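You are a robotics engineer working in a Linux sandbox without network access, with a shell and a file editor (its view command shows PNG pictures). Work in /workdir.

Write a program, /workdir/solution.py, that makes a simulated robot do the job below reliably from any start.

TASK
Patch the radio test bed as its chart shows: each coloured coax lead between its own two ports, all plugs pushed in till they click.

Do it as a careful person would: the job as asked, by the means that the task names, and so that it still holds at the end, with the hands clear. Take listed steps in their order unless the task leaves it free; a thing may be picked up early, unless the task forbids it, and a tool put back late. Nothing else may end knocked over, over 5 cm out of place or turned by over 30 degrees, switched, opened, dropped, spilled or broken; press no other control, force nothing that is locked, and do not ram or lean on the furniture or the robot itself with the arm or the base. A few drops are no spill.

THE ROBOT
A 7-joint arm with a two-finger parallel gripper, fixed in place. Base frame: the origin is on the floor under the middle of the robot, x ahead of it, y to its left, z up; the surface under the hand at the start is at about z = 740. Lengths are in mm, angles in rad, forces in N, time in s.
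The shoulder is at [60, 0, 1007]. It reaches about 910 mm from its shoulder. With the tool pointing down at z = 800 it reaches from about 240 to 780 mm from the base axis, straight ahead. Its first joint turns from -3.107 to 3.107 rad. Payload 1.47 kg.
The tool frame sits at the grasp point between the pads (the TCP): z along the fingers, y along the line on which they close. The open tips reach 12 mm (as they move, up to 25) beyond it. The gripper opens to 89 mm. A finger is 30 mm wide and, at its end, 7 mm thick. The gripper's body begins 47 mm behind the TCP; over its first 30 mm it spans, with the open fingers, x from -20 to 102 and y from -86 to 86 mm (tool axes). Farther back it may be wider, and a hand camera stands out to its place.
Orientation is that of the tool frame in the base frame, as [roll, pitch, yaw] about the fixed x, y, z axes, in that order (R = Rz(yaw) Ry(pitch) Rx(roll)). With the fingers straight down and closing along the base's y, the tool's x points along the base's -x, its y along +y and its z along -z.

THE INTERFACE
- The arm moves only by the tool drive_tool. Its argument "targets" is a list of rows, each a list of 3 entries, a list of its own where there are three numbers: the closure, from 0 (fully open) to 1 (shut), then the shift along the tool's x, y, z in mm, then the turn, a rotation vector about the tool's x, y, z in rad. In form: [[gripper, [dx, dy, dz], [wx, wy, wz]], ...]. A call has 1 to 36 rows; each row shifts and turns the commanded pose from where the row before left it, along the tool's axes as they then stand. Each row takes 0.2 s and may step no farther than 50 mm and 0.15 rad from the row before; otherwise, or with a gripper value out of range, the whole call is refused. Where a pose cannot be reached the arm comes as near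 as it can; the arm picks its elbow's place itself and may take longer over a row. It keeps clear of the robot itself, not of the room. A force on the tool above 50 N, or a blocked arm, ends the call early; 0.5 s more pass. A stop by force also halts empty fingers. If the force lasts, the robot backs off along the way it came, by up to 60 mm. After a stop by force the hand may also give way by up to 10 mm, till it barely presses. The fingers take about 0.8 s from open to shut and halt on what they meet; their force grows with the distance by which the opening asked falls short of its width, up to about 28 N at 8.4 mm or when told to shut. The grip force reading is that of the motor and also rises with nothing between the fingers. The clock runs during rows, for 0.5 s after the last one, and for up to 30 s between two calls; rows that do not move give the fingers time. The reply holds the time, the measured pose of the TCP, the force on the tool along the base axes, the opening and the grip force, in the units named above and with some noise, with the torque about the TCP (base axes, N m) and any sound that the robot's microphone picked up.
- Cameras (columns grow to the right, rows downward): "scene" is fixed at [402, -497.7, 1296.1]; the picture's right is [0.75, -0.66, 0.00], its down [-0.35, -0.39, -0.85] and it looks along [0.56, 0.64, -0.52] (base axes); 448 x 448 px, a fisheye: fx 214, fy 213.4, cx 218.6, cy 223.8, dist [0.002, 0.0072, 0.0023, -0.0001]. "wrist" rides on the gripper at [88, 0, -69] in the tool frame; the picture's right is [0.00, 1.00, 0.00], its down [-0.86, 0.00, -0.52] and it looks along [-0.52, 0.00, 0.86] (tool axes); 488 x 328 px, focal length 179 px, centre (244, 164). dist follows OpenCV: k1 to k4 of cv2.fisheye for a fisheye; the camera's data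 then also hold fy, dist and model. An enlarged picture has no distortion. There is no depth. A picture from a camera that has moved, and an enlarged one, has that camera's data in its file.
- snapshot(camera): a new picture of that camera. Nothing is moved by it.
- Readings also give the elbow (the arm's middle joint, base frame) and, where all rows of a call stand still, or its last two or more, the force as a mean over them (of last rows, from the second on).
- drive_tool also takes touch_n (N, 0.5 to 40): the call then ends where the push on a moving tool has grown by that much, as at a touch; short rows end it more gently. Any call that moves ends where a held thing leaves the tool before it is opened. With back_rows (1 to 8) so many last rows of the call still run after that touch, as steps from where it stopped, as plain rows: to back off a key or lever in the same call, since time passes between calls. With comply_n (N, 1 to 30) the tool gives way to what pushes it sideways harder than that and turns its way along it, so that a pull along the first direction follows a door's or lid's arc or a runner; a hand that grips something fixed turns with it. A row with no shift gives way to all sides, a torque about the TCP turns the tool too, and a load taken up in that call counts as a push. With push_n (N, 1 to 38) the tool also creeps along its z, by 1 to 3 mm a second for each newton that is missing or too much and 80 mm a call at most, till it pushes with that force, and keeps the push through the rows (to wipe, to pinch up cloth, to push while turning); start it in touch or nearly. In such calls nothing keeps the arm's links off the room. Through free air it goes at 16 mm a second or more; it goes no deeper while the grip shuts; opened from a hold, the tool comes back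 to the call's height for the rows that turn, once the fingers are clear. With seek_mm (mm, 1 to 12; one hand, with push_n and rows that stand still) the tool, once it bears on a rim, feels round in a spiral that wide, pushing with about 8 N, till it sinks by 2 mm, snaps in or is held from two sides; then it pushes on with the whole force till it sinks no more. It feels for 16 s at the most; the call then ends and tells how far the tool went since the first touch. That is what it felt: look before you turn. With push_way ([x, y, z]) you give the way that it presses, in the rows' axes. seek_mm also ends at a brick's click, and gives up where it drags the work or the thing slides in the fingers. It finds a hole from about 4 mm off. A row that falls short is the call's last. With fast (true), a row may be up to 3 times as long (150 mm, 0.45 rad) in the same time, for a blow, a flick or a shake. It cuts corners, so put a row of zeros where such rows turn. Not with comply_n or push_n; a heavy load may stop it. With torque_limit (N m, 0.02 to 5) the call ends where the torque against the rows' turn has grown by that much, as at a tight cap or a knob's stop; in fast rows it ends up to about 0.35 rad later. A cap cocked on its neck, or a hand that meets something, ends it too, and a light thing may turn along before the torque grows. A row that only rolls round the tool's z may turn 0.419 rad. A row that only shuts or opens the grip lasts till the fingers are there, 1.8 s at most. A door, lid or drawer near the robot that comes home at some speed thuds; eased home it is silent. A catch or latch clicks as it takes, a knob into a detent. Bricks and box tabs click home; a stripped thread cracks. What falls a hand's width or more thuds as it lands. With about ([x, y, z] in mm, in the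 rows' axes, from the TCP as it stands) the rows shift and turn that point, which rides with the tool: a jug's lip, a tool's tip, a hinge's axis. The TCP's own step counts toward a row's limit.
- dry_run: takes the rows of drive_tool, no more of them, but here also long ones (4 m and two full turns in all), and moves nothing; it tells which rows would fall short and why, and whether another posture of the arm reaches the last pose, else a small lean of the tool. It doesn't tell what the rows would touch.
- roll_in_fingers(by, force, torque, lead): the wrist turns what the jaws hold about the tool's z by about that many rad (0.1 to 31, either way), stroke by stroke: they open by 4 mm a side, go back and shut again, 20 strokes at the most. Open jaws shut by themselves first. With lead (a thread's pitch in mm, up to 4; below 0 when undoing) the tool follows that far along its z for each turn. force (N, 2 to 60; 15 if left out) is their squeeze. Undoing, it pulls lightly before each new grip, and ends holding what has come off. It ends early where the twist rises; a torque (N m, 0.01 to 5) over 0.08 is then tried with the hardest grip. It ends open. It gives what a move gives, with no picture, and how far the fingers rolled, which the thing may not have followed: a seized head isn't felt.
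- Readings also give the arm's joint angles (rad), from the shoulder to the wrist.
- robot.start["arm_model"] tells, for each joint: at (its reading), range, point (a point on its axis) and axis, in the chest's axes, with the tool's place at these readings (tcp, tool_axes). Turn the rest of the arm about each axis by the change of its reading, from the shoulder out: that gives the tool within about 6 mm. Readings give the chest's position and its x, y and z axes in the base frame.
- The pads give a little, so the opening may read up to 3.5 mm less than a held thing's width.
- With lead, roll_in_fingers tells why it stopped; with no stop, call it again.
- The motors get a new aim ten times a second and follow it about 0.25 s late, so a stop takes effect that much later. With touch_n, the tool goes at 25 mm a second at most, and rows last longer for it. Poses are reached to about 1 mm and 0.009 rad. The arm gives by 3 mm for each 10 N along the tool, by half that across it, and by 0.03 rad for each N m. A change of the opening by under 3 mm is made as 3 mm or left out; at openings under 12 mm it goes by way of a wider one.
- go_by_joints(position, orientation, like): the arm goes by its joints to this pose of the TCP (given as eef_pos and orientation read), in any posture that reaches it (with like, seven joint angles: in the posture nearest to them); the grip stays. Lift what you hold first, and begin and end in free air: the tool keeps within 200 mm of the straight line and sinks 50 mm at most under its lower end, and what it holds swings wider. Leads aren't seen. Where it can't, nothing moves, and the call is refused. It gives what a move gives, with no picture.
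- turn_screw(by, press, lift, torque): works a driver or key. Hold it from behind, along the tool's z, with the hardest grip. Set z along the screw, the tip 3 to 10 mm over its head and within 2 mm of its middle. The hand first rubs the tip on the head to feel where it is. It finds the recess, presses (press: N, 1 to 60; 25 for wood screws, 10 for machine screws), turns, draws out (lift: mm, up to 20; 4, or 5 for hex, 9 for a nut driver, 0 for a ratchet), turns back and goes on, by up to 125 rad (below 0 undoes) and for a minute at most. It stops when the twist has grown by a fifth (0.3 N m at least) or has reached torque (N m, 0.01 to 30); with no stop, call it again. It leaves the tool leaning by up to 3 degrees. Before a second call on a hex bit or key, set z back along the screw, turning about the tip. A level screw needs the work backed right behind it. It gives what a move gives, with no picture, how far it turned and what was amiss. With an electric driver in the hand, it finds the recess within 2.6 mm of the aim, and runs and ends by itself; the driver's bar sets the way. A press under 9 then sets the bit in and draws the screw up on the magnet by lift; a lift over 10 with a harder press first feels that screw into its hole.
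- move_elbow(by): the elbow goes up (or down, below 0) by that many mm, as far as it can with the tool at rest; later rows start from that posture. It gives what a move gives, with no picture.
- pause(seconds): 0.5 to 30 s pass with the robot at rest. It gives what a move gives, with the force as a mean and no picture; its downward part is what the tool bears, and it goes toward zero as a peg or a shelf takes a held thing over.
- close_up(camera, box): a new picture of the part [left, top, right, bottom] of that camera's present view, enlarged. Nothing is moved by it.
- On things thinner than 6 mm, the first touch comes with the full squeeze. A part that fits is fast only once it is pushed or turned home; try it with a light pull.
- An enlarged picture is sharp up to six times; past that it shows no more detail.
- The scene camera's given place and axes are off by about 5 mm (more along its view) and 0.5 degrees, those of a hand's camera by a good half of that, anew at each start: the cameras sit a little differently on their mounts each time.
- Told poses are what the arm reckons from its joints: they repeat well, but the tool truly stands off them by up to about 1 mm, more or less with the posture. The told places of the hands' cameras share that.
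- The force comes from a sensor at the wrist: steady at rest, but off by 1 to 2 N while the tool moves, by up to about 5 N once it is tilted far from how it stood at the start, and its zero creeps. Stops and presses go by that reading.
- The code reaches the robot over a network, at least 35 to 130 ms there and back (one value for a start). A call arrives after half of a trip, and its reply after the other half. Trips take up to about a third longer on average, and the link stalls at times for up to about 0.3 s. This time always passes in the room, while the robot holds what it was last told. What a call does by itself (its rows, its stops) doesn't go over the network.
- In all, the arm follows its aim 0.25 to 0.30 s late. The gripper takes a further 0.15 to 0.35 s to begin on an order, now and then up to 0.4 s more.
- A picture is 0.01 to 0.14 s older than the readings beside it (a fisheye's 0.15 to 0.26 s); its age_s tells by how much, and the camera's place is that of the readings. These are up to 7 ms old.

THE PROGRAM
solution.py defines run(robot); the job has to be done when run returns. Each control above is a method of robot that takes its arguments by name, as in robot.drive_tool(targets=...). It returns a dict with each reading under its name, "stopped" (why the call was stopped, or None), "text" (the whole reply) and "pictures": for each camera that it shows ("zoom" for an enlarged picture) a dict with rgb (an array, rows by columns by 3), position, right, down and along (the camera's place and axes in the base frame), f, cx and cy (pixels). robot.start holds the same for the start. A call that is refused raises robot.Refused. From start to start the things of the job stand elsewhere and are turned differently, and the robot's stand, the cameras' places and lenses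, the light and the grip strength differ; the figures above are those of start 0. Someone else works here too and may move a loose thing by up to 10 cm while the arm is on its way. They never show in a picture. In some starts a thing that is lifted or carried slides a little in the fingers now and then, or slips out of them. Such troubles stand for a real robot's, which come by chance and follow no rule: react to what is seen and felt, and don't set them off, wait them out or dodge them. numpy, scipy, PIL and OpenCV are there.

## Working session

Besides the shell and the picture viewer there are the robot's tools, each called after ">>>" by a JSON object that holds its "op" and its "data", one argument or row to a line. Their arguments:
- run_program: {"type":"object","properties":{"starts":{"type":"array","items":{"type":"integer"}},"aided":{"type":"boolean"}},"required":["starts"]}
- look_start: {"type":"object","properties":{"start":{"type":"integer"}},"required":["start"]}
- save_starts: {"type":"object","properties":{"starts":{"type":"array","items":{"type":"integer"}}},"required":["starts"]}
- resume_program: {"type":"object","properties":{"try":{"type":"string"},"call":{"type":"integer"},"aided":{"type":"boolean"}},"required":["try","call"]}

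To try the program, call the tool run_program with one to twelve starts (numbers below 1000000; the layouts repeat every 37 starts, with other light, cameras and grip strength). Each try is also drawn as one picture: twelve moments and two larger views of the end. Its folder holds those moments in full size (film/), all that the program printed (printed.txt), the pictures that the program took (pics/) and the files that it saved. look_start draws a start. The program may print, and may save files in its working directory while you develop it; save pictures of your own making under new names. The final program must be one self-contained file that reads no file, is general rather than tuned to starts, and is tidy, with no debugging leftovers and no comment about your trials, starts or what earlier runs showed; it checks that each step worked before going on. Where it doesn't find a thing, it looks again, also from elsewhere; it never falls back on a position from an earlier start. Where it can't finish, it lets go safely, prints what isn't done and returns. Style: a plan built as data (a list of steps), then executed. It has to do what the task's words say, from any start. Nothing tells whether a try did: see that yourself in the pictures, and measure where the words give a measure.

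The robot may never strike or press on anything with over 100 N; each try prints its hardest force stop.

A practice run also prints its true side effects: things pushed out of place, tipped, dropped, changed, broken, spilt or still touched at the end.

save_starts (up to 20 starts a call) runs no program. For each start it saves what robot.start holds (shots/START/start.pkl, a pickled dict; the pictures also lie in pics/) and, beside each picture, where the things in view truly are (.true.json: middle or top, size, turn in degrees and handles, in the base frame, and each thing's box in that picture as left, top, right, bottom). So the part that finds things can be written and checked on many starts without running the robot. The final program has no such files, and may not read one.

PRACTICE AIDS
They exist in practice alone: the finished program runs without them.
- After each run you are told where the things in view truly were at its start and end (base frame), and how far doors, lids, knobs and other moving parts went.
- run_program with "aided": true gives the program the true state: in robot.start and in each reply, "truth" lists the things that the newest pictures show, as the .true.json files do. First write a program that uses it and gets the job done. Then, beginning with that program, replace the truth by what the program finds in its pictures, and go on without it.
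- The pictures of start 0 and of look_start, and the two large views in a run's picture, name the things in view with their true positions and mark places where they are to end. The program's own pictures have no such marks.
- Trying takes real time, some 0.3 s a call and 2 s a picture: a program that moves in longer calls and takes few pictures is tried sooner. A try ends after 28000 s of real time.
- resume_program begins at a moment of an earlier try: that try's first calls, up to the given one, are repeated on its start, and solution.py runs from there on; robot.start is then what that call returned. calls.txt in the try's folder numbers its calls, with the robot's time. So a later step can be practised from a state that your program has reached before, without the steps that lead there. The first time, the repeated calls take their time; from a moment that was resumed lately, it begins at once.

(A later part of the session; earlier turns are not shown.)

```bash
cd /workdir && wc -l solution.py && grep -n "snapshot\|^def \|^class \|    def \|Setback\|raise " solution.py | cut -c1-170
```

```text
1477 solution.py
59:class Setback(Exception):
65:def ahead(heading):
69:def leftward(heading):
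73:def heading_of(vector):
77:def wrap(angle):
81:def at_height(point, z):
85:def flat_distance(a, b):
89:def upward(heading, roll):
94:def tool_frame(heading, tilt=0.0, roll=0.0):
101:def attitude(rot):
107:def lattice(*axes):
112:def place(points, origin, heading):
118:def outside(points, middle, heading, half):
127:class Arm:
130:    def __init__(self, robot):
137:    def read(self, reply):
146:    def azimuth(self, point):
149:    def stretch(self, pos, rot):
156:    def reaches(self, pos, rot):
160:    def drive(self, rows, **options):
172:    def rest(self, count):
175:    def follow(self, poses, step=40.0, settle=1, **options):
189:    def move(self, pos, rot=None, **options):
192:    def shift(self, offset):
197:    def relax(self, free):
206:    def touch(self, way):
217:    def trim(self, pos, rot):
225:    def travel(self, pos, rot, floor, **options):
227:        def polar(point, frame):
242:            raise Setback(f"the arm did not get to its place ({self.stopped})")
244:    def unwind(self, pos, rot):
254:    def twisted(self):
258:    def set_gap(self, gap):
266:class View:
274:    def project(self, points):
278:    def rays(self, pixels):
283:def sample(image, pixels):
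293:def hsv(rgb):
299:def lead_labels(rgb, span):
311:def goldness(rgb):
316:def bench_mask(rgb):
321:class Map:
326:    def __init__(self, views, middle, heading, half, mm, screens=()):
341:    def point(self, pixels):
344:    def points(self):
347:    def pixel(self, points):
352:class Eye:
355:    def __init__(self, robot, arm):
365:    def take(self, box=None):
368:            told = self.robot.snapshot(camera="wrist")["pictures"]["wrist"]
376:    def balance(self, view):
382:    def outlook(self, pose=None):
387:    def frame(self, points):
395:    def tiles(self, points, zoom):
407:    def pose(self, points, tilt):
416:        raise Setback("no place to look from")
421:def bench_colour(rgb):
432:def finger_corners(view):
441:            raise Setback("a finger is not in the picture")
448:            raise Setback("a finger's outline is not clear")
456:class Box:
463:    def half(self):
466:    def hull(self, margin=0.0):
470:    def clearance(self, points):
474:def find_box(view, name, shoulder, near, within):
489:        def total(depth, breadth, forward=0.0):
507:def fit_rings(view, middle, heading, reach, turn):
512:    def ring_points(radius):
516:    def scores(poses, image, inner, outer):
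537:def sheet_outline(view):
545:        raise Setback("no chart in view")
549:def read_wires(view):
572:class Plug:
578:    def at(self, along, side=0.0):
581:    def hull(self, margin=0.0):
588:class Hold:
594:    def drag(self, plug, goal):
605:def plug_radius(along):
610:class LeadMap(Map):
613:    def __init__(self, *arguments):
617:    def mask(self, colour):
620:    def plugs(self, colour):
638:    def fit(self, image, colour, near):
646:        def scores(poses):
659:    def area(self, mask, pose, along, side):
665:    def opened(self, mask, width):
670:    def distance(self, mask):
673:    def others(self, *colours):
678:    def room(self, colour):
683:    def crowded(self, plug, back):
687:    def blocked(self, plug, back):
694:    def lying_over(self, plug):
706:    def bare(self, seat):
712:    def stands_out(self, seat):
719:    def trace(self, plug, length):
733:    def holds(self, plug, room):
743:    def far_end(self, plug):
760:def poses_round(pose):
768:def held_outline():
779:def fit_held(view, plug):
792:    def contrast(poses, blur):
812:class Row:
821:class Port:
833:class Grip:
841:    def depth(self):
845:    def pose(self, plug):
859:class Job:
862:    def __init__(self, robot):
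873:    def top(self):
877:    def clear_height(self):
881:    def go(self, pos, rot, **options):
884:    def look_from(self, point, tilt):
893:    def towards_robot(self, point, distance):
896:    def wide_view(self):
903:    def find_instruments(self):
926:        raise Setback("the three instruments were not found")
928:    def gauge_bench(self):
943:            raise Setback("no bare spot on the bench")
947:            raise Setback("the bench is not where it was expected")
951:    def calibrate(self):
961:            raise Setback("the finger tips are not where they should be in the picture")
965:    def measure_ports(self, name):
972:            raise Setback(f"the {name} is not where it was seen")
982:    def measure_row(self, name, middle, heading):
997:        raise Setback(f"the ports of the {name} were not found")
999:    def read_chart(self):
1014:        raise Setback("the chart could not be read")
1018:    def seat_of(self, port):
1023:    def seated(self):
1026:    def mate(self, port):
1029:    def lead_map(self, views, middle, heading, half, mm):
1033:    def survey(self, middle):
1041:    def survey_spots(self, port):
1048:    def face_distance(self, plug):
1051:    def empty_ports(self, colour=None):
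1054:    def order_leads(self):
1069:    def find_plugs(self, ports):
1082:    def follow_cable(self, port):
1089:        raise Setback(f"no loose {port.colour} plug was found")
1091:    def choose_end(self, colour):
1102:    def close_look(self, plug):
1119:    def hand_fits(self, pose, grip, margin):
1130:    def gets_to(self, pose, grip):
1134:    def rolled_seat(self, port, grip):
1141:    def usable(self, grips, pose, margin, port=None):
1146:    def missed(self, pose, grip):
1149:    def pinch(self, pose, grip, gap, width):
1159:            raise Setback("the fingers did not reach the bench")
1161:            raise Setback("the fingers came down on something")
1166:            raise Setback(f"the fingers did not close on the {pose.colour} lead")
1171:    def let_go(self):
1172:        """Open the fingers and raise them clear."""
1182:    def shake_off(self):
1183:        """Open the hand wide and raise it gently, so that a cable that has looped round a finger drops off."""
1192:    def put_back(self):
1193:        """After a setback: lay down what is held, and raise the open hand."""
1199:            except Setback:
1204:    def within_tether(self, port, start, goal, length=0.0):
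1210:    def has_room(self, port, spot, flat, room, margin):
1216:    def ways_to_draw(self, port, plug, flat, must):
1223:        def cost(option):
1238:    def draw_free(self, hold, goal, grip):
1253:    def take_plug(self, colour):
1259:                raise Setback(f"the {colour} plug is no longer where it was seen")
1271:            raise Setback(f"the {colour} plug cannot be taken where it lies")
1286:    def before_port(self, port, grip, stand_off):
1290:    def carry(self, port, grip):
1297:            raise Setback(f"the {port.colour} lead snagged or slipped as it was lifted")
1300:            raise Setback(f"the {port.colour} plug slipped out of the fingers")
1302:    def check_row(self, row, side):
1317:            raise Setback(f"the {row.box} is not where it was measured")
1320:    def check_hold(self, port, grip):
1332:            raise Setback(f"the {port.colour} plug has shifted between the fingers")
1336:    def push_home(self, axis, home):
1352:    def insert(self, port, grip):
1358:            raise Setback(f"the plug met something on its way down to {port.name}")
1369:        raise Setback(f"the {port.colour} plug did not click into {port.name}")
1371:    def connect(self, colour):
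1384:    def inspect(self, index):
1401:    def pull_at(self, port, proud):
1409:            raise Setback(f"the fingers met something at {port.name}")
1419:    def park(self):
1426:class Step:
1435:def survey_plan():
1440:def patch_plan(colours):
1444:def inspection_plan():
1448:def execute(job, plan):
1455:        except Setback:
1464:def run(robot):
1474:    except Setback as setback:
```

```bash
cd /workdir && ls runs | tail -16; for d in runs/032*; do echo "== $d $(wc -l < $d/calls.txt)"; grep -n snapshot $d/calls.txt | cut -c1-70 | tr '\n' ';'; echo; md5sum $d/solution.py; done; md5sum runs/033_start2022/solution.py; ls runs/033_start2022/pics | head -20
```

```text
031_start289
031_start326
031_start778
032_start182
033_start2022
033_start2024
033_start2028
033_start2029
033_start2032
033_start2034
033_start2036
033_start2040
033_start2045
033_start2049
033_start2053
033_start2056
== runs/032_start182 714
4:4 6.7 s snapshot;16:16 27.1 s snapshot;23:23 33.7 s snapshot;35:35 44.9 s snapshot;141:141 177.3 s snapshot;148:148 183.8 s snapshot;170:170 204.6 s snapshot;177:177 211.2 s snapshot;362:362 457.9 s snapshot;369:369 464.4 s snapshot;583:583 786.1 s snapshot;590:590 792.7 s snapshot;612:612 815.8 s snapshot;619:619 822.4 s snapshot;
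35519a033230402bebc3201eda607447  runs/032_start182/solution.py
35519a033230402bebc3201eda607447  runs/033_start2022/solution.py
000_scene.json
000_scene.png
000_wrist.json
000_wrist.png
004_wrist.json
004_wrist.png
007_wrist.json
007_wrist.png
009_zoom.json
009_zoom.png
010_zoom.json
010_zoom.png
014_zoom.json
014_zoom.png
024_wrist.json
024_wrist.png
027_zoom.json
027_zoom.png
028_zoom.json
028_zoom.png
```

```bash
cd /workdir && sed -n 1145,1477p solution.py
```

```text
    def missed(self, pose, grip):
        return sum(flat_distance(grip.pose(pose)[0], miss) < 6 for miss in self.misses)

    def pinch(self, pose, grip, gap, width):
        """Let the fingers down, open by a gap, till they touch, and shut them just above on something of that width."""
        arm, (pos, rot), floor = self.arm, grip.pose(pose), self.bench + grip.depth
        self.misses.append(pos)
        if gap < GRASP_GAP:
            arm.set_gap(gap)
        self.go(at_height(pos, self.clear_height), rot)
        arm.trim(at_height(pos, self.clear_height), rot)
        arm.move(at_height(pos, floor + 9), rot, step=5, settle=1, touch_n=3)
        if not arm.touch((floor - 4 - arm.pos[2]) * UP):
            raise Setback("the fingers did not reach the bench")
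        if arm.pos[2] > floor + 2 * CABLE_RADIUS + 0.9:
            raise Setback("the fingers came down on something")
        floor = arm.pos[2] if arm.pos[2] < floor + 1.5 else floor
        arm.shift((max(floor + grip.lift - arm.pos[2], 0.4) + 0.8) * UP)
        arm.set_gap(0)
        if abs(arm.gap - width) > 1.8:
            raise Setback(f"the fingers did not close on the {pose.colour} lead")
        self.misses.pop()
        self.rest = arm.pos, arm.rot
        return replace(grip, lift=arm.pos[2] - floor)

    def let_go(self):
        """Open the fingers and raise them clear."""
        arm, (heading, _, roll) = self.arm, attitude(self.arm.rot)
        arm.set_gap(GRASP_GAP)
        self.rest = None
        if arm.pos[2] < self.clear_height:
            free = arm.pos + min(20.0, self.clear_height - arm.pos[2]) * upward(heading, roll)
            if not arm.follow([(free, arm.rot), (at_height(free, self.clear_height), arm.rot)],
                              step=10, settle=0, touch_n=6):
                self.shake_off()

    def shake_off(self):
        """Open the hand wide and raise it gently, so that a cable that has looped round a finger drops off."""
        arm, low = self.arm, self.arm.pos
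        for gap in (50.0, FULL_GAP):
            arm.set_gap(gap if low[2] > self.clear_height - 25 else gap / 2)
            if arm.move(self.towards_robot(at_height(low, self.clear_height + 70), 10), step=10, settle=0, touch_n=3):
                break
            arm.move(low, step=10, settle=0, touch_n=3)
        arm.set_gap(GRASP_GAP)

    def put_back(self):
        """After a setback: lay down what is held, and raise the open hand."""
        arm = self.arm
        if self.rest and arm.gap > CABLE_RADIUS:
            pos, rot = self.rest
            try:
                self.go(at_height(pos, self.clear_height), rot, touch_n=SNAG)
            except Setback:
                pos, rot = at_height(arm.pos, pos[2]), arm.rot
            arm.move(pos, rot, step=10, settle=0, touch_n=4)
        self.let_go()

    def within_tether(self, port, start, goal, length=0.0):
        """Whether a lead held that far behind its loose plug can be moved without pulling at its seated one."""
        mate = self.mate(port)
        before, after = (flat_distance(pose.middle, self.seat_of(mate).middle) for pose in (start, goal))
        return not mate.plugged or after <= max(TETHER - length, before)

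    def has_room(self, port, spot, flat, room, margin):
        """Whether a plug at a spot would lie on bare bench, where the hand can take it firmly to its port."""
        return (sample(room, flat.pixel([spot.at(along) for along in range(-35, 26, 10)])).min() > margin
                and all(any(self.usable(FIRM_GRIPS, replace(spot, middle=spot.at(along)), margin / 2, port))
                        for along in (0, margin / 2)))

    def ways_to_draw(self, port, plug, flat, must):
        """Where a plug's cable can be held and moved to so that the plug gets room or, if it must move, turns.

        Ways come first that cross no finished lead, hold the cable close to the plug and leave much room."""
        room, costs = flat.room(plug.colour), {24: 1.0, 11: 2.2, 4: 6.0, **({-8: 30.0} if must else {})}
        finished = flat.distance(flat.others(*{other.colour for other in self.empty_ports()}))

        def cost(option):
            hold, margin, crossing = option
            return hold.length / 40 + max(19 - hold.room, 0) / 2 + costs[margin] + 8 * crossing

        for hold, margin, crossing in sorted(itertools.product(flat.holds(plug, room), costs, (False, True)), key=cost):
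            grips = [grip for grip in self.usable(CABLE_GRIPS, hold.pose, 5.0) if not self.missed(hold.pose, grip)]
            for goal in poses_round(hold.pose) if grips else []:
                spot, path = hold.drag(plug, goal), flat.pixel(np.linspace(hold.pose.middle, goal.middle, 40))
                if (flat_distance(spot.middle, plug.middle) > 25 + 5 * self.attempt
                        and sample(room, path[-1]) > 5 and (sample(finished, path).min() < 5) == crossing
                        and self.within_tether(port, hold.pose, goal, hold.length)
                        and self.has_room(port, spot, flat, room, margin)):
                    for grip in self.usable(grips, goal, 5.0):
                        yield hold, goal, grip

    def draw_free(self, hold, goal, grip):
        """Take a lead by its cable and draw it to a goal. If something goes taut, give it slack before rising."""
        arm = self.arm
        gap = GRASP_GAP if hold.room > GRASP_GAP / 2 + FINGER_THICK + 1 else CABLE_GAP
        grip = self.pinch(hold.pose, grip, gap, 2 * CABLE_RADIUS)
        start, (pos, rot) = arm.pos, grip.pose(goal)
        arrived = arm.follow([(start + 13 * UP, arm.rot), (pos + 13 * UP, rot)], step=5, settle=0, touch_n=5)
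        if arrived:
            arm.move(pos + 2 * UP, rot, step=5, settle=0, touch_n=3)
        arm.set_gap(GRASP_GAP)
        slack = 8.0 if arrived else np.clip(flat_distance(arm.pos, start), 8, 45)
        arm.move(arm.pos + slack * ahead(heading_of(start - pos)), step=5, settle=0, touch_n=3)
        self.let_go()
        self.shake_off()

    def take_plug(self, colour):
        """Find and grasp a loose plug of a colour, first drawing it free if need be; gives its port and the grip."""
        for draws in range(4):
            port, rough, wide = self.choose_end(colour)
            plug, flat = self.close_look(rough)
            if plug is None and not self.attempt:
                raise Setback(f"the {colour} plug is no longer where it was seen")
            if plug and flat_distance(plug.middle, rough.middle) < 7:
                wide.middle, rough = wide.middle + plug.middle - rough.middle, plug
            grips = sorted(self.usable(FIRM_GRIPS + WEAK_GRIPS, plug, 3.0, port) if plug else [],
                           key=lambda grip: self.missed(plug, grip) + 1.5 * flat.blocked(plug, grip.back))
            easy = [grip for grip in grips[:1] if grip in FIRM_GRIPS and not self.missed(plug, grip)
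                    and not flat.blocked(plug, 0) and not (grip.tilt and flat.crowded(plug, 0))]
            way = None if easy or draws == 3 else next(self.ways_to_draw(port, rough, wide, not grips), None)
            if way is None:
                break
            self.draw_free(*way)
        if not grips:
            raise Setback(f"the {colour} plug cannot be taken where it lies")
        grip, gap, room = grips[0], GRASP_GAP, wide.room(colour)
        seat = self.rolled_seat(port, grip)
        port.roll = seat.roll
        spot = next((spot for spot in poses_round(replace(plug, heading=seat.heading))
                     if self.within_tether(port, plug, spot) and self.has_room(port, spot, wide, room, 24)
                     and any(self.usable([grip], spot, 12.0))), plug)
        if flat.crowded(plug, grip.back):
            grip, gap = replace(grip, lift=HIGH_LIFT), NARROW_GAP
        grip = self.pinch(plug, grip, gap, 2 * BODY_RADIUS)
        self.rest = grip.pose(spot)
        return port, grip

    # ------------------------------------------------------------ plugging in

    def before_port(self, port, grip, stand_off):
        seat = self.seat_of(port)
        return grip.pose(replace(seat, middle=seat.at(COLLAR_FRONT - TIP - stand_off)))

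    def carry(self, port, grip):
        """Take the held plug along the front of the instruments to just over its port."""
        arm, axis = self.arm, ahead(self.rows[port.row].heading)
        goal, rot = self.before_port(port, grip, STAND_OFF)
        raised = at_height(arm.pos, self.clear_height)
        way = [(raised, arm.rot), (raised - max((raised - goal) @ axis, 0) * axis, arm.rot)]
        if not arm.follow(way, step=25, settle=0, touch_n=SNAG):
            raise Setback(f"the {port.colour} lead snagged or slipped as it was lifted")
        self.go(at_height(goal, self.clear_height), rot, touch_n=SNAG)
        if arm.gap < BODY_RADIUS * 1.5:
            raise Setback(f"the {port.colour} plug slipped out of the fingers")

    def check_row(self, row, side):
        """Correct a row's place by the lettering above it, that far to the left of its middle."""
        mm, slack = 0.5, 8.0
        patch = place([LETTERING_BACK, 0], at_height(row.middle, self.top), row.heading)
        half = np.array([LETTERING_HALF[0], 36.0])
        side = float(np.clip(side, half[1] - LETTERING_HALF[1], LETTERING_HALF[1] - half[1]))
        middle = place([0, side], patch, row.heading)
        view = self.eye.frame(place((half + slack) * lattice([-1, 1], [-1, 1]), middle, row.heading))
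        first = int(round((side - half[1] + LETTERING_HALF[1]) / mm))
        known = row.lettering[first:first + int(2 * half[1] / mm) + 1]
        match = cv2.matchTemplate(Map([view], middle, row.heading, half + slack, mm).rgb.mean(2),
                                  known, cv2.TM_CCOEFF_NORMED)
        _, quality, _, peak = cv2.minMaxLoc(cv2.resize(match, None, fx=5, fy=5, interpolation=cv2.INTER_CUBIC))
        offset = (np.array(peak) - 2) / 5 * mm - slack
        if quality < 0.75 or np.linalg.norm(offset) > 3.5:
            raise Setback(f"the {row.box} is not where it was measured")
        row.middle = place(offset, row.middle, row.heading)

    def check_hold(self, port, grip):
        """See that the plug still sits well between the fingers; gives the grip as it now is."""
        plug = Plug(port.colour, np.zeros(3), 0.0)
        pos, rot = grip.pose(plug)
        view = self.eye.frame(self.arm.pos + (plug.hull(6) - pos) @ rot @ self.arm.rot.T)
        outlook = self.eye.outlook((pos, rot))
        slide, pitch, quality = fit_held(replace(view, position=outlook.position, axes=outlook.axes), plug)
        grip, leeway = replace(grip, pitch=pitch - np.clip(pitch, 0.01, 0.04)), min(port.refusals, 3)
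        seat = self.rolled_seat(port, grip)
        if (seat is None or quality < 0.55 - 0.04 * leeway or abs(slide) > 3.5 + 0.5 * leeway
                or not -0.22 < pitch < 0.13 + 0.03 * leeway):
            port.refusals += 1
            raise Setback(f"the {port.colour} plug has shifted between the fingers")
        port.roll = seat.roll
        return grip

    def push_home(self, axis, home):
        """Push the held plug on in short steps, easing off side loads; True if it clicks before it sticks."""
        arm = self.arm
        free, load, pushes, depths = arm.force, np.zeros(3), [0.0] * 2, [-np.inf] * 2
        for _ in range(20):
            ease = np.clip(0.28 * (load + pushes[-1] * axis), -1.4, 1.4)
            arm.shift(np.clip((PUSH_LIMIT - pushes[-1]) / 2.4, 1.0, 2.6) * axis + ease)
            load, clicked = arm.force - free, "snap" in arm.heard or "click" in arm.heard
            pushes.append(-load @ axis)
            depths.append((arm.pos - home) @ axis)
            on_rim = pushes[-1] > 12 and depths[-1] < -5 and depths[-1] - depths[-3] < 0.06 * (pushes[-1] - pushes[-3])
            if clicked or on_rim or pushes[-1] > PUSH_LIMIT - 1 or arm.stopped or depths[-1] > 6:
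                break
        arm.relax(free)
        return clicked

    def insert(self, port, grip):
        """Let the held plug down in front of its port and push it in, trying round the hole if it meets the rim."""
        arm, heading = self.arm, self.rows[port.row].heading
        self.check_row(self.rows[port.row], port.side)
        grip, axis = self.check_hold(port, grip), ahead(heading)
        if not arm.move(*self.before_port(port, grip, STAND_OFF), step=10, settle=0, touch_n=6):
            raise Setback(f"the plug met something on its way down to {port.name}")
        (start, rot), (home, _) = self.before_port(port, grip, 3.0), grip.pose(self.seat_of(port))
        for side, height in PROBES:
            arm.move(start - side * rot[:, 1] + (height - 0.2) * upward(heading, port.roll), rot, settle=2)
            port.plugged = self.push_home(axis, home)
            if port.plugged:
                return
            gave_way = (arm.pos - home) @ axis > 2
            arm.move(arm.pos - ((arm.pos - start) @ axis + 3) * axis, step=3)
            if gave_way:
                break
        raise Setback(f"the {port.colour} plug did not click into {port.name}")

    def connect(self, colour):
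        """Plug in the loose ends of a lead. After a failure its instruments are measured anew first."""
        for port in self.ports:
            if self.attempt and port.colour == colour:
                self.measure_ports(ROW_OWNERS[port.row])
        while self.empty_ports(colour):
            port, grip = self.take_plug(colour)
            self.carry(port, grip)
            self.insert(port, grip)
            self.let_go()

    # ------------------------------------------------------------ finishing

    def inspect(self, index):
        """See that the plugs of a row are still there and home; try any that stands out with a pull."""
        if self.attempt:
            self.measure_ports(ROW_OWNERS[index])
        row = self.rows[index]
        self.look_from(row.middle + 10 * ahead(row.heading) + 190 * UP, 0.3)
        self.check_row(row, 0.0)
        middle = row.middle - 25 * ahead(row.heading)
        self.look_from(middle - 15 * ahead(row.heading) + 190 * UP, 0.3)
        view = self.eye.frame(place(lattice([-35, 30], [-65, 65]), middle, row.heading))
        flat = LeadMap([view], middle, row.heading, (45, 70), 0.5)
        for port in [port for port in self.ports if port.row == index and port.plugged]:
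            seat = self.seat_of(port)
            port.plugged, proud = not flat.bare(seat), flat.stands_out(seat)
            if port.plugged and proud > 1.7 and not port.tested:
                self.pull_at(port, proud)

    def pull_at(self, port, proud):
        """Pull at a plug that stands out of its port; if it comes, lay it down to be plugged in anew."""
        arm, seat = self.arm, self.seat_of(port)
        grip = next((grip for grip in FIRM_GRIPS if self.gets_to(seat, grip)), WEAK_GRIPS[-1])
        pos, rot = replace(grip, lift=-BODY_RADIUS).pose(replace(seat, middle=seat.at(-proud)))
        self.go(at_height(pos, self.clear_height), rot)
        arm.set_gap(1.6 * GRASP_GAP)
        if not arm.move(pos, rot, step=10, settle=2, touch_n=4):
            raise Setback(f"the fingers met something at {port.name}")
        arm.set_gap(0)
        free = arm.force
        port.plugged, port.tested = not arm.move(arm.pos - 20 * ahead(seat.heading), step=1.5, touch_n=16), True
        if port.plugged:
            arm.relax(free)
        else:
            self.rest = grip.pose(replace(seat, middle=at_height(seat.at(-70), self.bench + BODY_RADIUS), roll=0.0))
        self.put_back()

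    def park(self):
        self.look_from(self.towards_robot(self.boxes["emulator"].middle, 230) + 380 * UP, 0.3)


# ---------------------------------------------------------------- the plan

@dataclass
class Step:
    """One of the job's actions with its arguments. The plan goes on without a step that is not vital."""
    action: str
    arguments: tuple = ()
    vital: bool = True
    tries: int = 3
    failures: int = 0


def survey_plan():
    return [Step("find_instruments"), Step("gauge_bench"),
            *[Step("measure_ports", (name,)) for name in INSTRUMENTS], Step("read_chart")]


def patch_plan(colours):
    return [Step("connect", (colour,), vital=False, tries=6) for colour in colours]


def inspection_plan():
    return [Step("inspect", (index,), vital=False) for index in range(len(ROW_OWNERS))]


def execute(job, plan):
    """Run the steps; one that fails is tried again, and after three failures behind the next one."""
    while plan:
        step = plan.pop(0)
        job.attempt = step.failures
        try:
            getattr(job, step.action)(*step.arguments)
        except Setback:
            job.put_back()
            step.failures += 1
            if step.failures < step.tries:
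                plan.insert(step.failures // 3, step)
            elif step.vital:
                raise


def run(robot):
    job = Job(robot)
    try:
        execute(job, survey_plan())
        for _ in range(ROUNDS):
            if job.empty_ports():
                execute(job, [Step("order_leads")])
                execute(job, patch_plan(job.order))
                execute(job, inspection_plan())
        execute(job, [Step("park")])
    except Setback as setback:
        print(f"Stopped: {setback}.")
    left = [f"the {port.colour} plug into {port.name}" for port in job.empty_ports()] if job.ports else ["all leads"]
    print(f"Not done: {', '.join(left)}." if left else "All leads are plugged in as the chart shows.")
```

```bash
cd /workdir && sed -n 960,1000p solution.py; for s in 2022:214 2024:177 2028:234 2028:270 2028:416 2029:432 2029:462 2032:140 2032:169 2032:528 2032:557 2049:252; do st=${s%:*}; n=${s#*:}; echo "== $st @$n"; sed -n "$((n-22)),$((n))p" runs/033_start$st/calls.txt | awk '{printf "%s:%s:%s ", $1,$2,substr($4,1,5)}'; echo; done
```

```text
        if np.linalg.norm(seat - eye.told_seat) > 16:
            raise Setback("the finger tips are not where they should be in the picture")
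        eye.seat = seat
        arm.set_gap(GRASP_GAP)

    def measure_ports(self, name):
        """Look at an instrument from above, then at each row of its ports from close by."""
        box = self.boxes[name]
        front = at_height(box.middle - BOX_DEPTH / 2 * ahead(box.heading), self.top)
        self.look_from(self.towards_robot(front, 20) + 370 * UP, 0.35)
        box, rows = find_box(self.wide_view(), name, self.arm.shoulder, box.middle, 130), []
        if box is None:
            raise Setback(f"the {name} is not where it was seen")
        for side in INSTRUMENTS[name][1]:
            guess = at_height(place([-BOX_DEPTH / 2, side], box.middle, box.heading), self.bench + PORT_HEIGHT)
            rows.append(self.measure_row(name, guess, box.heading))
            heading = rows[0].heading if len(rows) == 1 else heading_of(np.cross(rows[0].middle - rows[1].middle, UP))
            box = Box(name, at_height(place([BOX_DEPTH / 2, -side], rows[-1].middle, heading), self.top), heading)
        self.boxes[name] = box
        first = ROW_OWNERS.index(name)
        self.rows.update(enumerate(rows, first))

    def measure_row(self, name, middle, heading):
        for attempt, (back, height) in enumerate([(62, 185), (80, 170), (50, 140)]):
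            eye_point = middle - back * ahead(heading) + height * UP
            (near, over), rot = self.eye.pose([eye_point, eye_point + (back + 10) * ahead(heading)], 0.3)
            self.go(near, rot)
            span = place(lattice([-20, 20], [-85, 85]), middle, heading)
            found, turned, quality = fit_rings(self.eye.frame(span), middle, heading,
                                               18 + 10 * attempt, 0.16 + 0.08 * attempt)
            span = place(lattice([-5, 5], [-62, 62]), found, turned)
            found, turned, quality = fit_rings(self.eye.frame(span), found, turned, 2, 0.04)
            if quality > 0.6:
                self.arm.move(over, settle=2)
                patch = place([LETTERING_BACK, 0], at_height(found, self.top), turned)
                view = self.eye.frame(place(LETTERING_HALF * lattice([-1.1, 1.1], [-1.1, 1.1]), patch, turned))
                return Row(name, found, turned, Map([view], patch, turned, LETTERING_HALF, 0.5).rgb.mean(2))
        raise Setback(f"the ports of the {name} were not found")

    def read_chart(self):
        box = self.boxes["emulator"]
== 2022 @214
192:284.2:drive 193:290.1:drive 194:290.2:close 195:290.4:close 196:290.5:close 197:290.7:close 198:290.9:close 199:291.0:close 200:295.8:drive 201:296.0:close 202:297.6:drive 203:298.7:drive 204:302.6:drive 205:304.6:drive 206:305.9:drive 207:307.2:drive 208:308.5:drive 209:310.2:drive 210:313.8:drive 211:315.7:drive 212:316.8:drive 213:322.3:drive 214:322.4:snaps 
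== 2024 @177
155:221.1:drive 156:223.8:drive 157:227.2:drive 158:227.3:close 159:227.5:close 160:227.6:close 161:227.7:close 162:227.8:close 163:227.9:close 164:231.5:drive 165:231.6:close 166:233.1:drive 167:236.4:drive 168:237.9:drive 169:239.2:drive 170:240.4:drive 171:241.7:drive 172:242.9:drive 173:244.2:drive 174:245.4:drive 175:248.3:drive 176:251.8:drive 177:251.9:snaps 
== 2028 @234
212:298.4:drive 213:300.0:drive 214:302.6:drive 215:305.9:drive 216:306.0:close 217:306.1:close 218:306.1:close 219:306.2:close 220:306.3:close 221:306.4:close 222:309.9:drive 223:309.9:close 224:311.3:drive 225:312.6:drive 226:313.6:drive 227:314.6:drive 228:317.6:drive 229:318.9:drive 230:320.1:drive 231:321.7:drive 232:324.2:drive 233:327.6:drive 234:327.6:snaps 
== 2028 @270
248:341.6:close 249:341.7:close 250:343.1:drive 251:343.1:close 252:347.7:drive 253:347.8:close 254:347.9:close 255:347.9:close 256:348.0:close 257:348.1:close 258:348.1:close 259:351.6:drive 260:351.7:close 261:353.0:drive 262:354.4:drive 263:357.4:drive 264:358.7:drive 265:359.9:drive 266:361.1:drive 267:362.7:drive 268:365.2:drive 269:368.6:drive 270:368.6:snaps 
== 2028 @416
394:526.6:drive 395:527.8:drive 396:528.9:drive 397:530.5:drive 398:534.7:drive 399:541.7:drive 400:541.8:close 401:541.9:close 402:544.7:drive 403:545.9:drive 404:547.1:drive 405:548.2:drive 406:549.5:drive 407:550.6:drive 408:551.8:drive 409:553.0:drive 410:554.2:drive 411:555.4:drive 412:556.6:drive 413:558.2:drive 414:560.8:drive 415:564.6:drive 416:564.6:snaps 
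== 2029 @432
410:578.9:drive 411:580.0:drive 412:581.2:drive 413:582.4:drive 414:583.7:drive 415:584.9:drive 416:586.3:drive 417:587.5:drive 418:588.7:drive 419:589.9:drive 420:591.5:drive 421:594.1:drive 422:597.5:drive 423:597.5:close 424:597.6:close 425:597.6:close 426:597.7:close 427:597.8:close 428:597.8:close 429:602.4:drive 430:603.6:drive 431:606.0:drive 432:606.0:snaps 
== 2029 @462
440:612.5:close 441:613.9:drive 442:614.0:close 443:616.6:drive 444:618.1:go_by 445:619.1:drive 446:619.2:snaps 447:621.4:drive 448:621.5:close 449:621.6:close 450:623.0:drive 451:623.0:close 452:626.0:drive 453:626.1:close 454:626.2:close 455:626.2:close 456:626.3:close 457:626.4:close 458:626.5:close 459:631.4:drive 460:632.6:drive 461:635.0:drive 462:635.0:snaps 
== 2032 @140
118:155.9:drive 119:157.1:drive 120:158.3:drive 121:159.5:drive 122:160.7:drive 123:161.9:drive 124:163.1:drive 125:164.7:drive 126:167.3:drive 127:170.3:drive 128:170.3:close 129:170.4:close 130:170.4:close 131:170.5:close 132:170.6:close 133:170.6:close 134:175.1:drive 135:175.1:close 136:176.4:drive 137:178.8:drive 138:180.5:go_by 139:181.5:drive 140:181.5:snaps 
== 2032 @169
147:188.1:snaps 148:190.7:drive 149:190.7:close 150:190.8:close 151:192.2:drive 152:192.2:close 153:194.4:drive 154:194.5:close 155:194.6:close 156:196.0:drive 157:196.0:close 158:200.7:drive 159:200.7:close 160:200.8:close 161:200.8:close 162:200.8:close 163:200.9:close 164:201.0:close 165:205.1:drive 166:205.1:close 167:206.4:drive 168:208.7:drive 169:208.7:snaps 
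== 2032 @528
506:697.9:drive 507:699.1:drive 508:700.3:drive 509:701.5:drive 510:702.7:drive 511:703.9:drive 512:705.1:drive 513:706.3:drive 514:707.5:drive 515:709.1:drive 516:711.7:drive 517:716.3:drive 518:716.3:close 519:716.4:close 520:716.5:close 521:716.5:close 522:716.5:close 523:716.6:close 524:721.3:drive 525:721.4:close 526:722.7:drive 527:726.5:drive 528:726.6:snaps 
== 2032 @557
535:733.1:snaps 536:735.6:drive 537:735.7:close 538:735.8:close 539:737.2:drive 540:737.2:close 541:739.4:drive 542:739.5:close 543:739.5:close 544:741.0:drive 545:741.0:close 546:745.6:drive 547:745.7:close 548:745.7:close 549:745.8:close 550:745.8:close 551:745.9:close 552:745.9:close 553:750.7:drive 554:750.7:close 555:752.0:drive 556:755.8:drive 557:755.9:snaps 
== 2049 @252
230:341.0:close 231:341.1:close 232:341.2:close 233:341.3:close 234:344.7:drive 235:344.7:close 236:346.3:drive 237:347.4:drive 238:351.4:drive 239:353.4:drive 240:354.6:drive 241:355.8:drive 242:357.7:drive 243:361.9:drive 244:366.6:drive 245:366.7:close 246:366.8:close 247:371.1:drive 248:375.1:drive 249:376.7:drive 250:380.6:drive 251:382.9:drive 252:382.9:snaps 
```

```bash
cd /workdir && cat runs/033_start2022/pics/009_zoom.json | head -c 700; echo; for s in 2022:185:214 2024:157:177 2028:385:416 2049:234:252; do IFS=: read st a b <<< "$s"; echo "== $st"; python3 - <<EOF
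import glob
calls=[l.split() for l in open('runs/033_start$st/calls.txt')]
pics=sorted([p for p in glob.glob('runs/033_start$st/pics/*.png') if not p.split('/')[-1].startswith('000')], key=lambda p:int(p.split('/')[-1].split('_')[0]))
pc=[c for c in calls if c[3] in('snapshot','close_up')]
print(len(pics),len(pc))
for c,p in zip(pc,pics):
    if $a<=int(c[0])<=$b+30: print(c[0],c[1],c[3],p.split('/')[-1])
EOF
done
```

```text
{"position": [329.3, 402.8, 1180.5], "right": [0.8361, -0.5486, -0.004], "down": [-0.5382, -0.8216, 0.1882], "along": [-0.1065, -0.1553, -0.9821], "f": 358.7, "cx": 272.0, "cy": 312.0, "age_s": 0.102}
== 2022
178 178
194 290.2 close_up 226_zoom.png
195 290.4 close_up 227_zoom.png
196 290.5 close_up 228_zoom.png
197 290.7 close_up 229_zoom.png
198 290.9 close_up 230_zoom.png
199 291.0 close_up 231_zoom.png
201 296.0 close_up 234_zoom.png
214 322.4 snapshot 248_wrist.png
216 325.2 close_up 250_zoom.png
217 325.3 close_up 251_zoom.png
219 327.0 close_up 253_zoom.png
221 329.0 close_up 255_zoom.png
222 329.2 close_up 256_zoom.png
224 330.8 close_up 259_zoom.png
226 334.1 snapshot 261_wrist.png
228 336.6 close_up 263_zoom.png
229 336.7 close_up 264_zoom.png
231 338.4 close_up 266_zoom.png
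233 341.6 close_up 268_zoom.png
234 341.8 close_up 269_zoom.png
235 341.9 close_up 270_zoom.png
236 342.0 close_up 271_zoom.png
237 342.2 close_up 272_zoom.png
238 342.3 close_up 273_zoom.png
240 346.8 close_up 275_zoom.png
== 2024
174 174
158 227.3 close_up 185_zoom.png
159 227.5 close_up 186_zoom.png
160 227.6 close_up 187_zoom.png
161 227.7 close_up 188_zoom.png
162 227.8 close_up 189_zoom.png
163 227.9 close_up 190_zoom.png
165 231.6 close_up 192_zoom.png
177 251.9 snapshot 206_wrist.png
179 254.3 close_up 208_zoom.png
180 254.5 close_up 209_zoom.png
182 256.1 close_up 211_zoom.png
184 260.0 snapshot 213_wrist.png
186 262.7 close_up 215_zoom.png
187 262.9 close_up 216_zoom.png
189 264.4 close_up 218_zoom.png
191 266.6 close_up 221_zoom.png
192 266.8 close_up 222_zoom.png
194 268.3 close_up 224_zoom.png
196 272.3 close_up 226_zoom.png
197 272.4 close_up 227_zoom.png
198 272.5 close_up 228_zoom.png
199 272.6 close_up 229_zoom.png
200 272.8 close_up 230_zoom.png
201 272.9 close_up 231_zoom.png
203 276.5 close_up 233_zoom.png
== 2028
247 247
385 515.8 close_up 428_zoom.png
386 515.8 close_up 429_zoom.png
387 515.9 close_up 430_zoom.png
388 516.0 close_up 431_zoom.png
389 516.0 close_up 432_zoom.png
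391 519.2 close_up 434_zoom.png
400 541.8 close_up 444_zoom.png
401 541.9 close_up 445_zoom.png
416 564.6 snapshot 460_wrist.png
418 567.0 close_up 462_zoom.png
419 567.0 close_up 463_zoom.png
421 568.5 close_up 465_zoom.png
423 572.4 snapshot 468_wrist.png
425 574.9 close_up 470_zoom.png
426 575.0 close_up 471_zoom.png
428 576.4 close_up 473_zoom.png
430 578.5 close_up 475_zoom.png
431 578.6 close_up 476_zoom.png
433 580.0 close_up 478_zoom.png
435 584.7 close_up 480_zoom.png
436 584.8 close_up 481_zoom.png
437 584.9 close_up 482_zoom.png
438 584.9 close_up 483_zoom.png
439 585.0 close_up 484_zoom.png
440 585.0 close_up 485_zoom.png
442 589.0 close_up 487_zoom.png
== 2049
177 177
235 344.7 close_up 270_zoom.png
245 366.7 close_up 281_zoom.png
246 366.8 close_up 282_zoom.png
252 382.9 snapshot 289_wrist.png
254 385.6 close_up 291_zoom.png
255 385.7 close_up 292_zoom.png
257 387.3 close_up 294_zoom.png
259 389.4 close_up 296_zoom.png
260 389.5 close_up 297_zoom.png
262 391.1 close_up 299_zoom.png
264 393.4 snapshot 301_wrist.png
266 395.9 close_up 303_zoom.png
267 396.0 close_up 304_zoom.png
269 397.6 close_up 306_zoom.png
271 400.7 close_up 308_zoom.png
272 400.8 close_up 309_zoom.png
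273 400.9 close_up 310_zoom.png
274 401.0 close_up 311_zoom.png
275 401.1 close_up 312_zoom.png
276 401.2 close_up 313_zoom.png
278 404.5 close_up 316_zoom.png
```

```bash
cd /workdir && python3 - <<'EOF'
from PIL import Image, ImageDraw
rows={'2022':['234_zoom','248_wrist','261_wrist','275_zoom'],
'2024':['192_zoom','206_wrist','213_wrist','233_zoom'],
'2028':['434_zoom','445_zoom','460_wrist','487_zoom'],
'2049':['270_zoom','282_zoom','289_wrist','316_zoom']}
W,H=440,300
sh=Image.new('RGB',(W*4,H*4))
for r,(s,ps) in enumerate(rows.items()):
    for c,p in enumerate(ps):
        im=Image.open(f'runs/033_start{s}/pics/{p}.png').convert('RGB'); im.thumbnail((W,H))
        sh.paste(im,(c*W,r*H)); ImageDraw.Draw(sh).text((c*W+4,r*H+4),s+' '+p,fill=(255,0,255))
sh.save('retries_033.png')
EOF
```

```text
(no output)
```

View /workdir/retries_033.png

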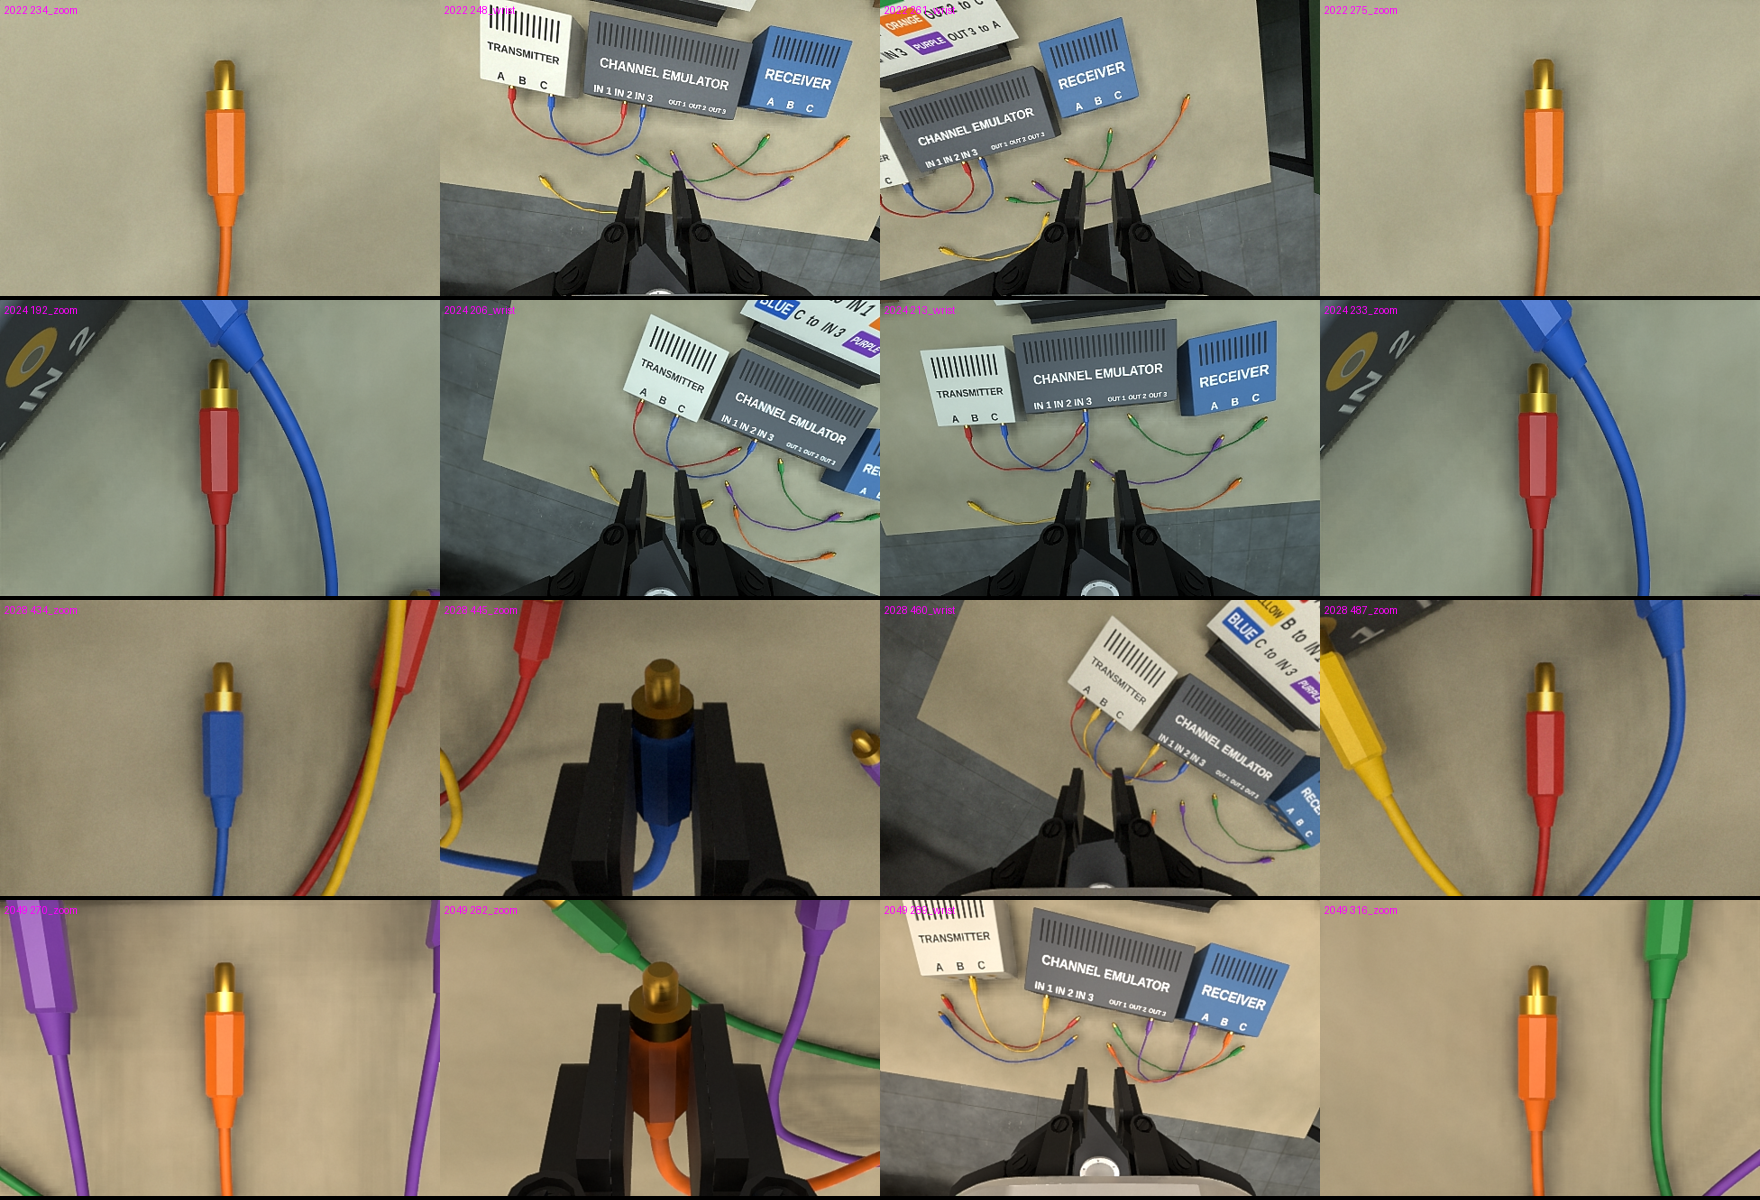

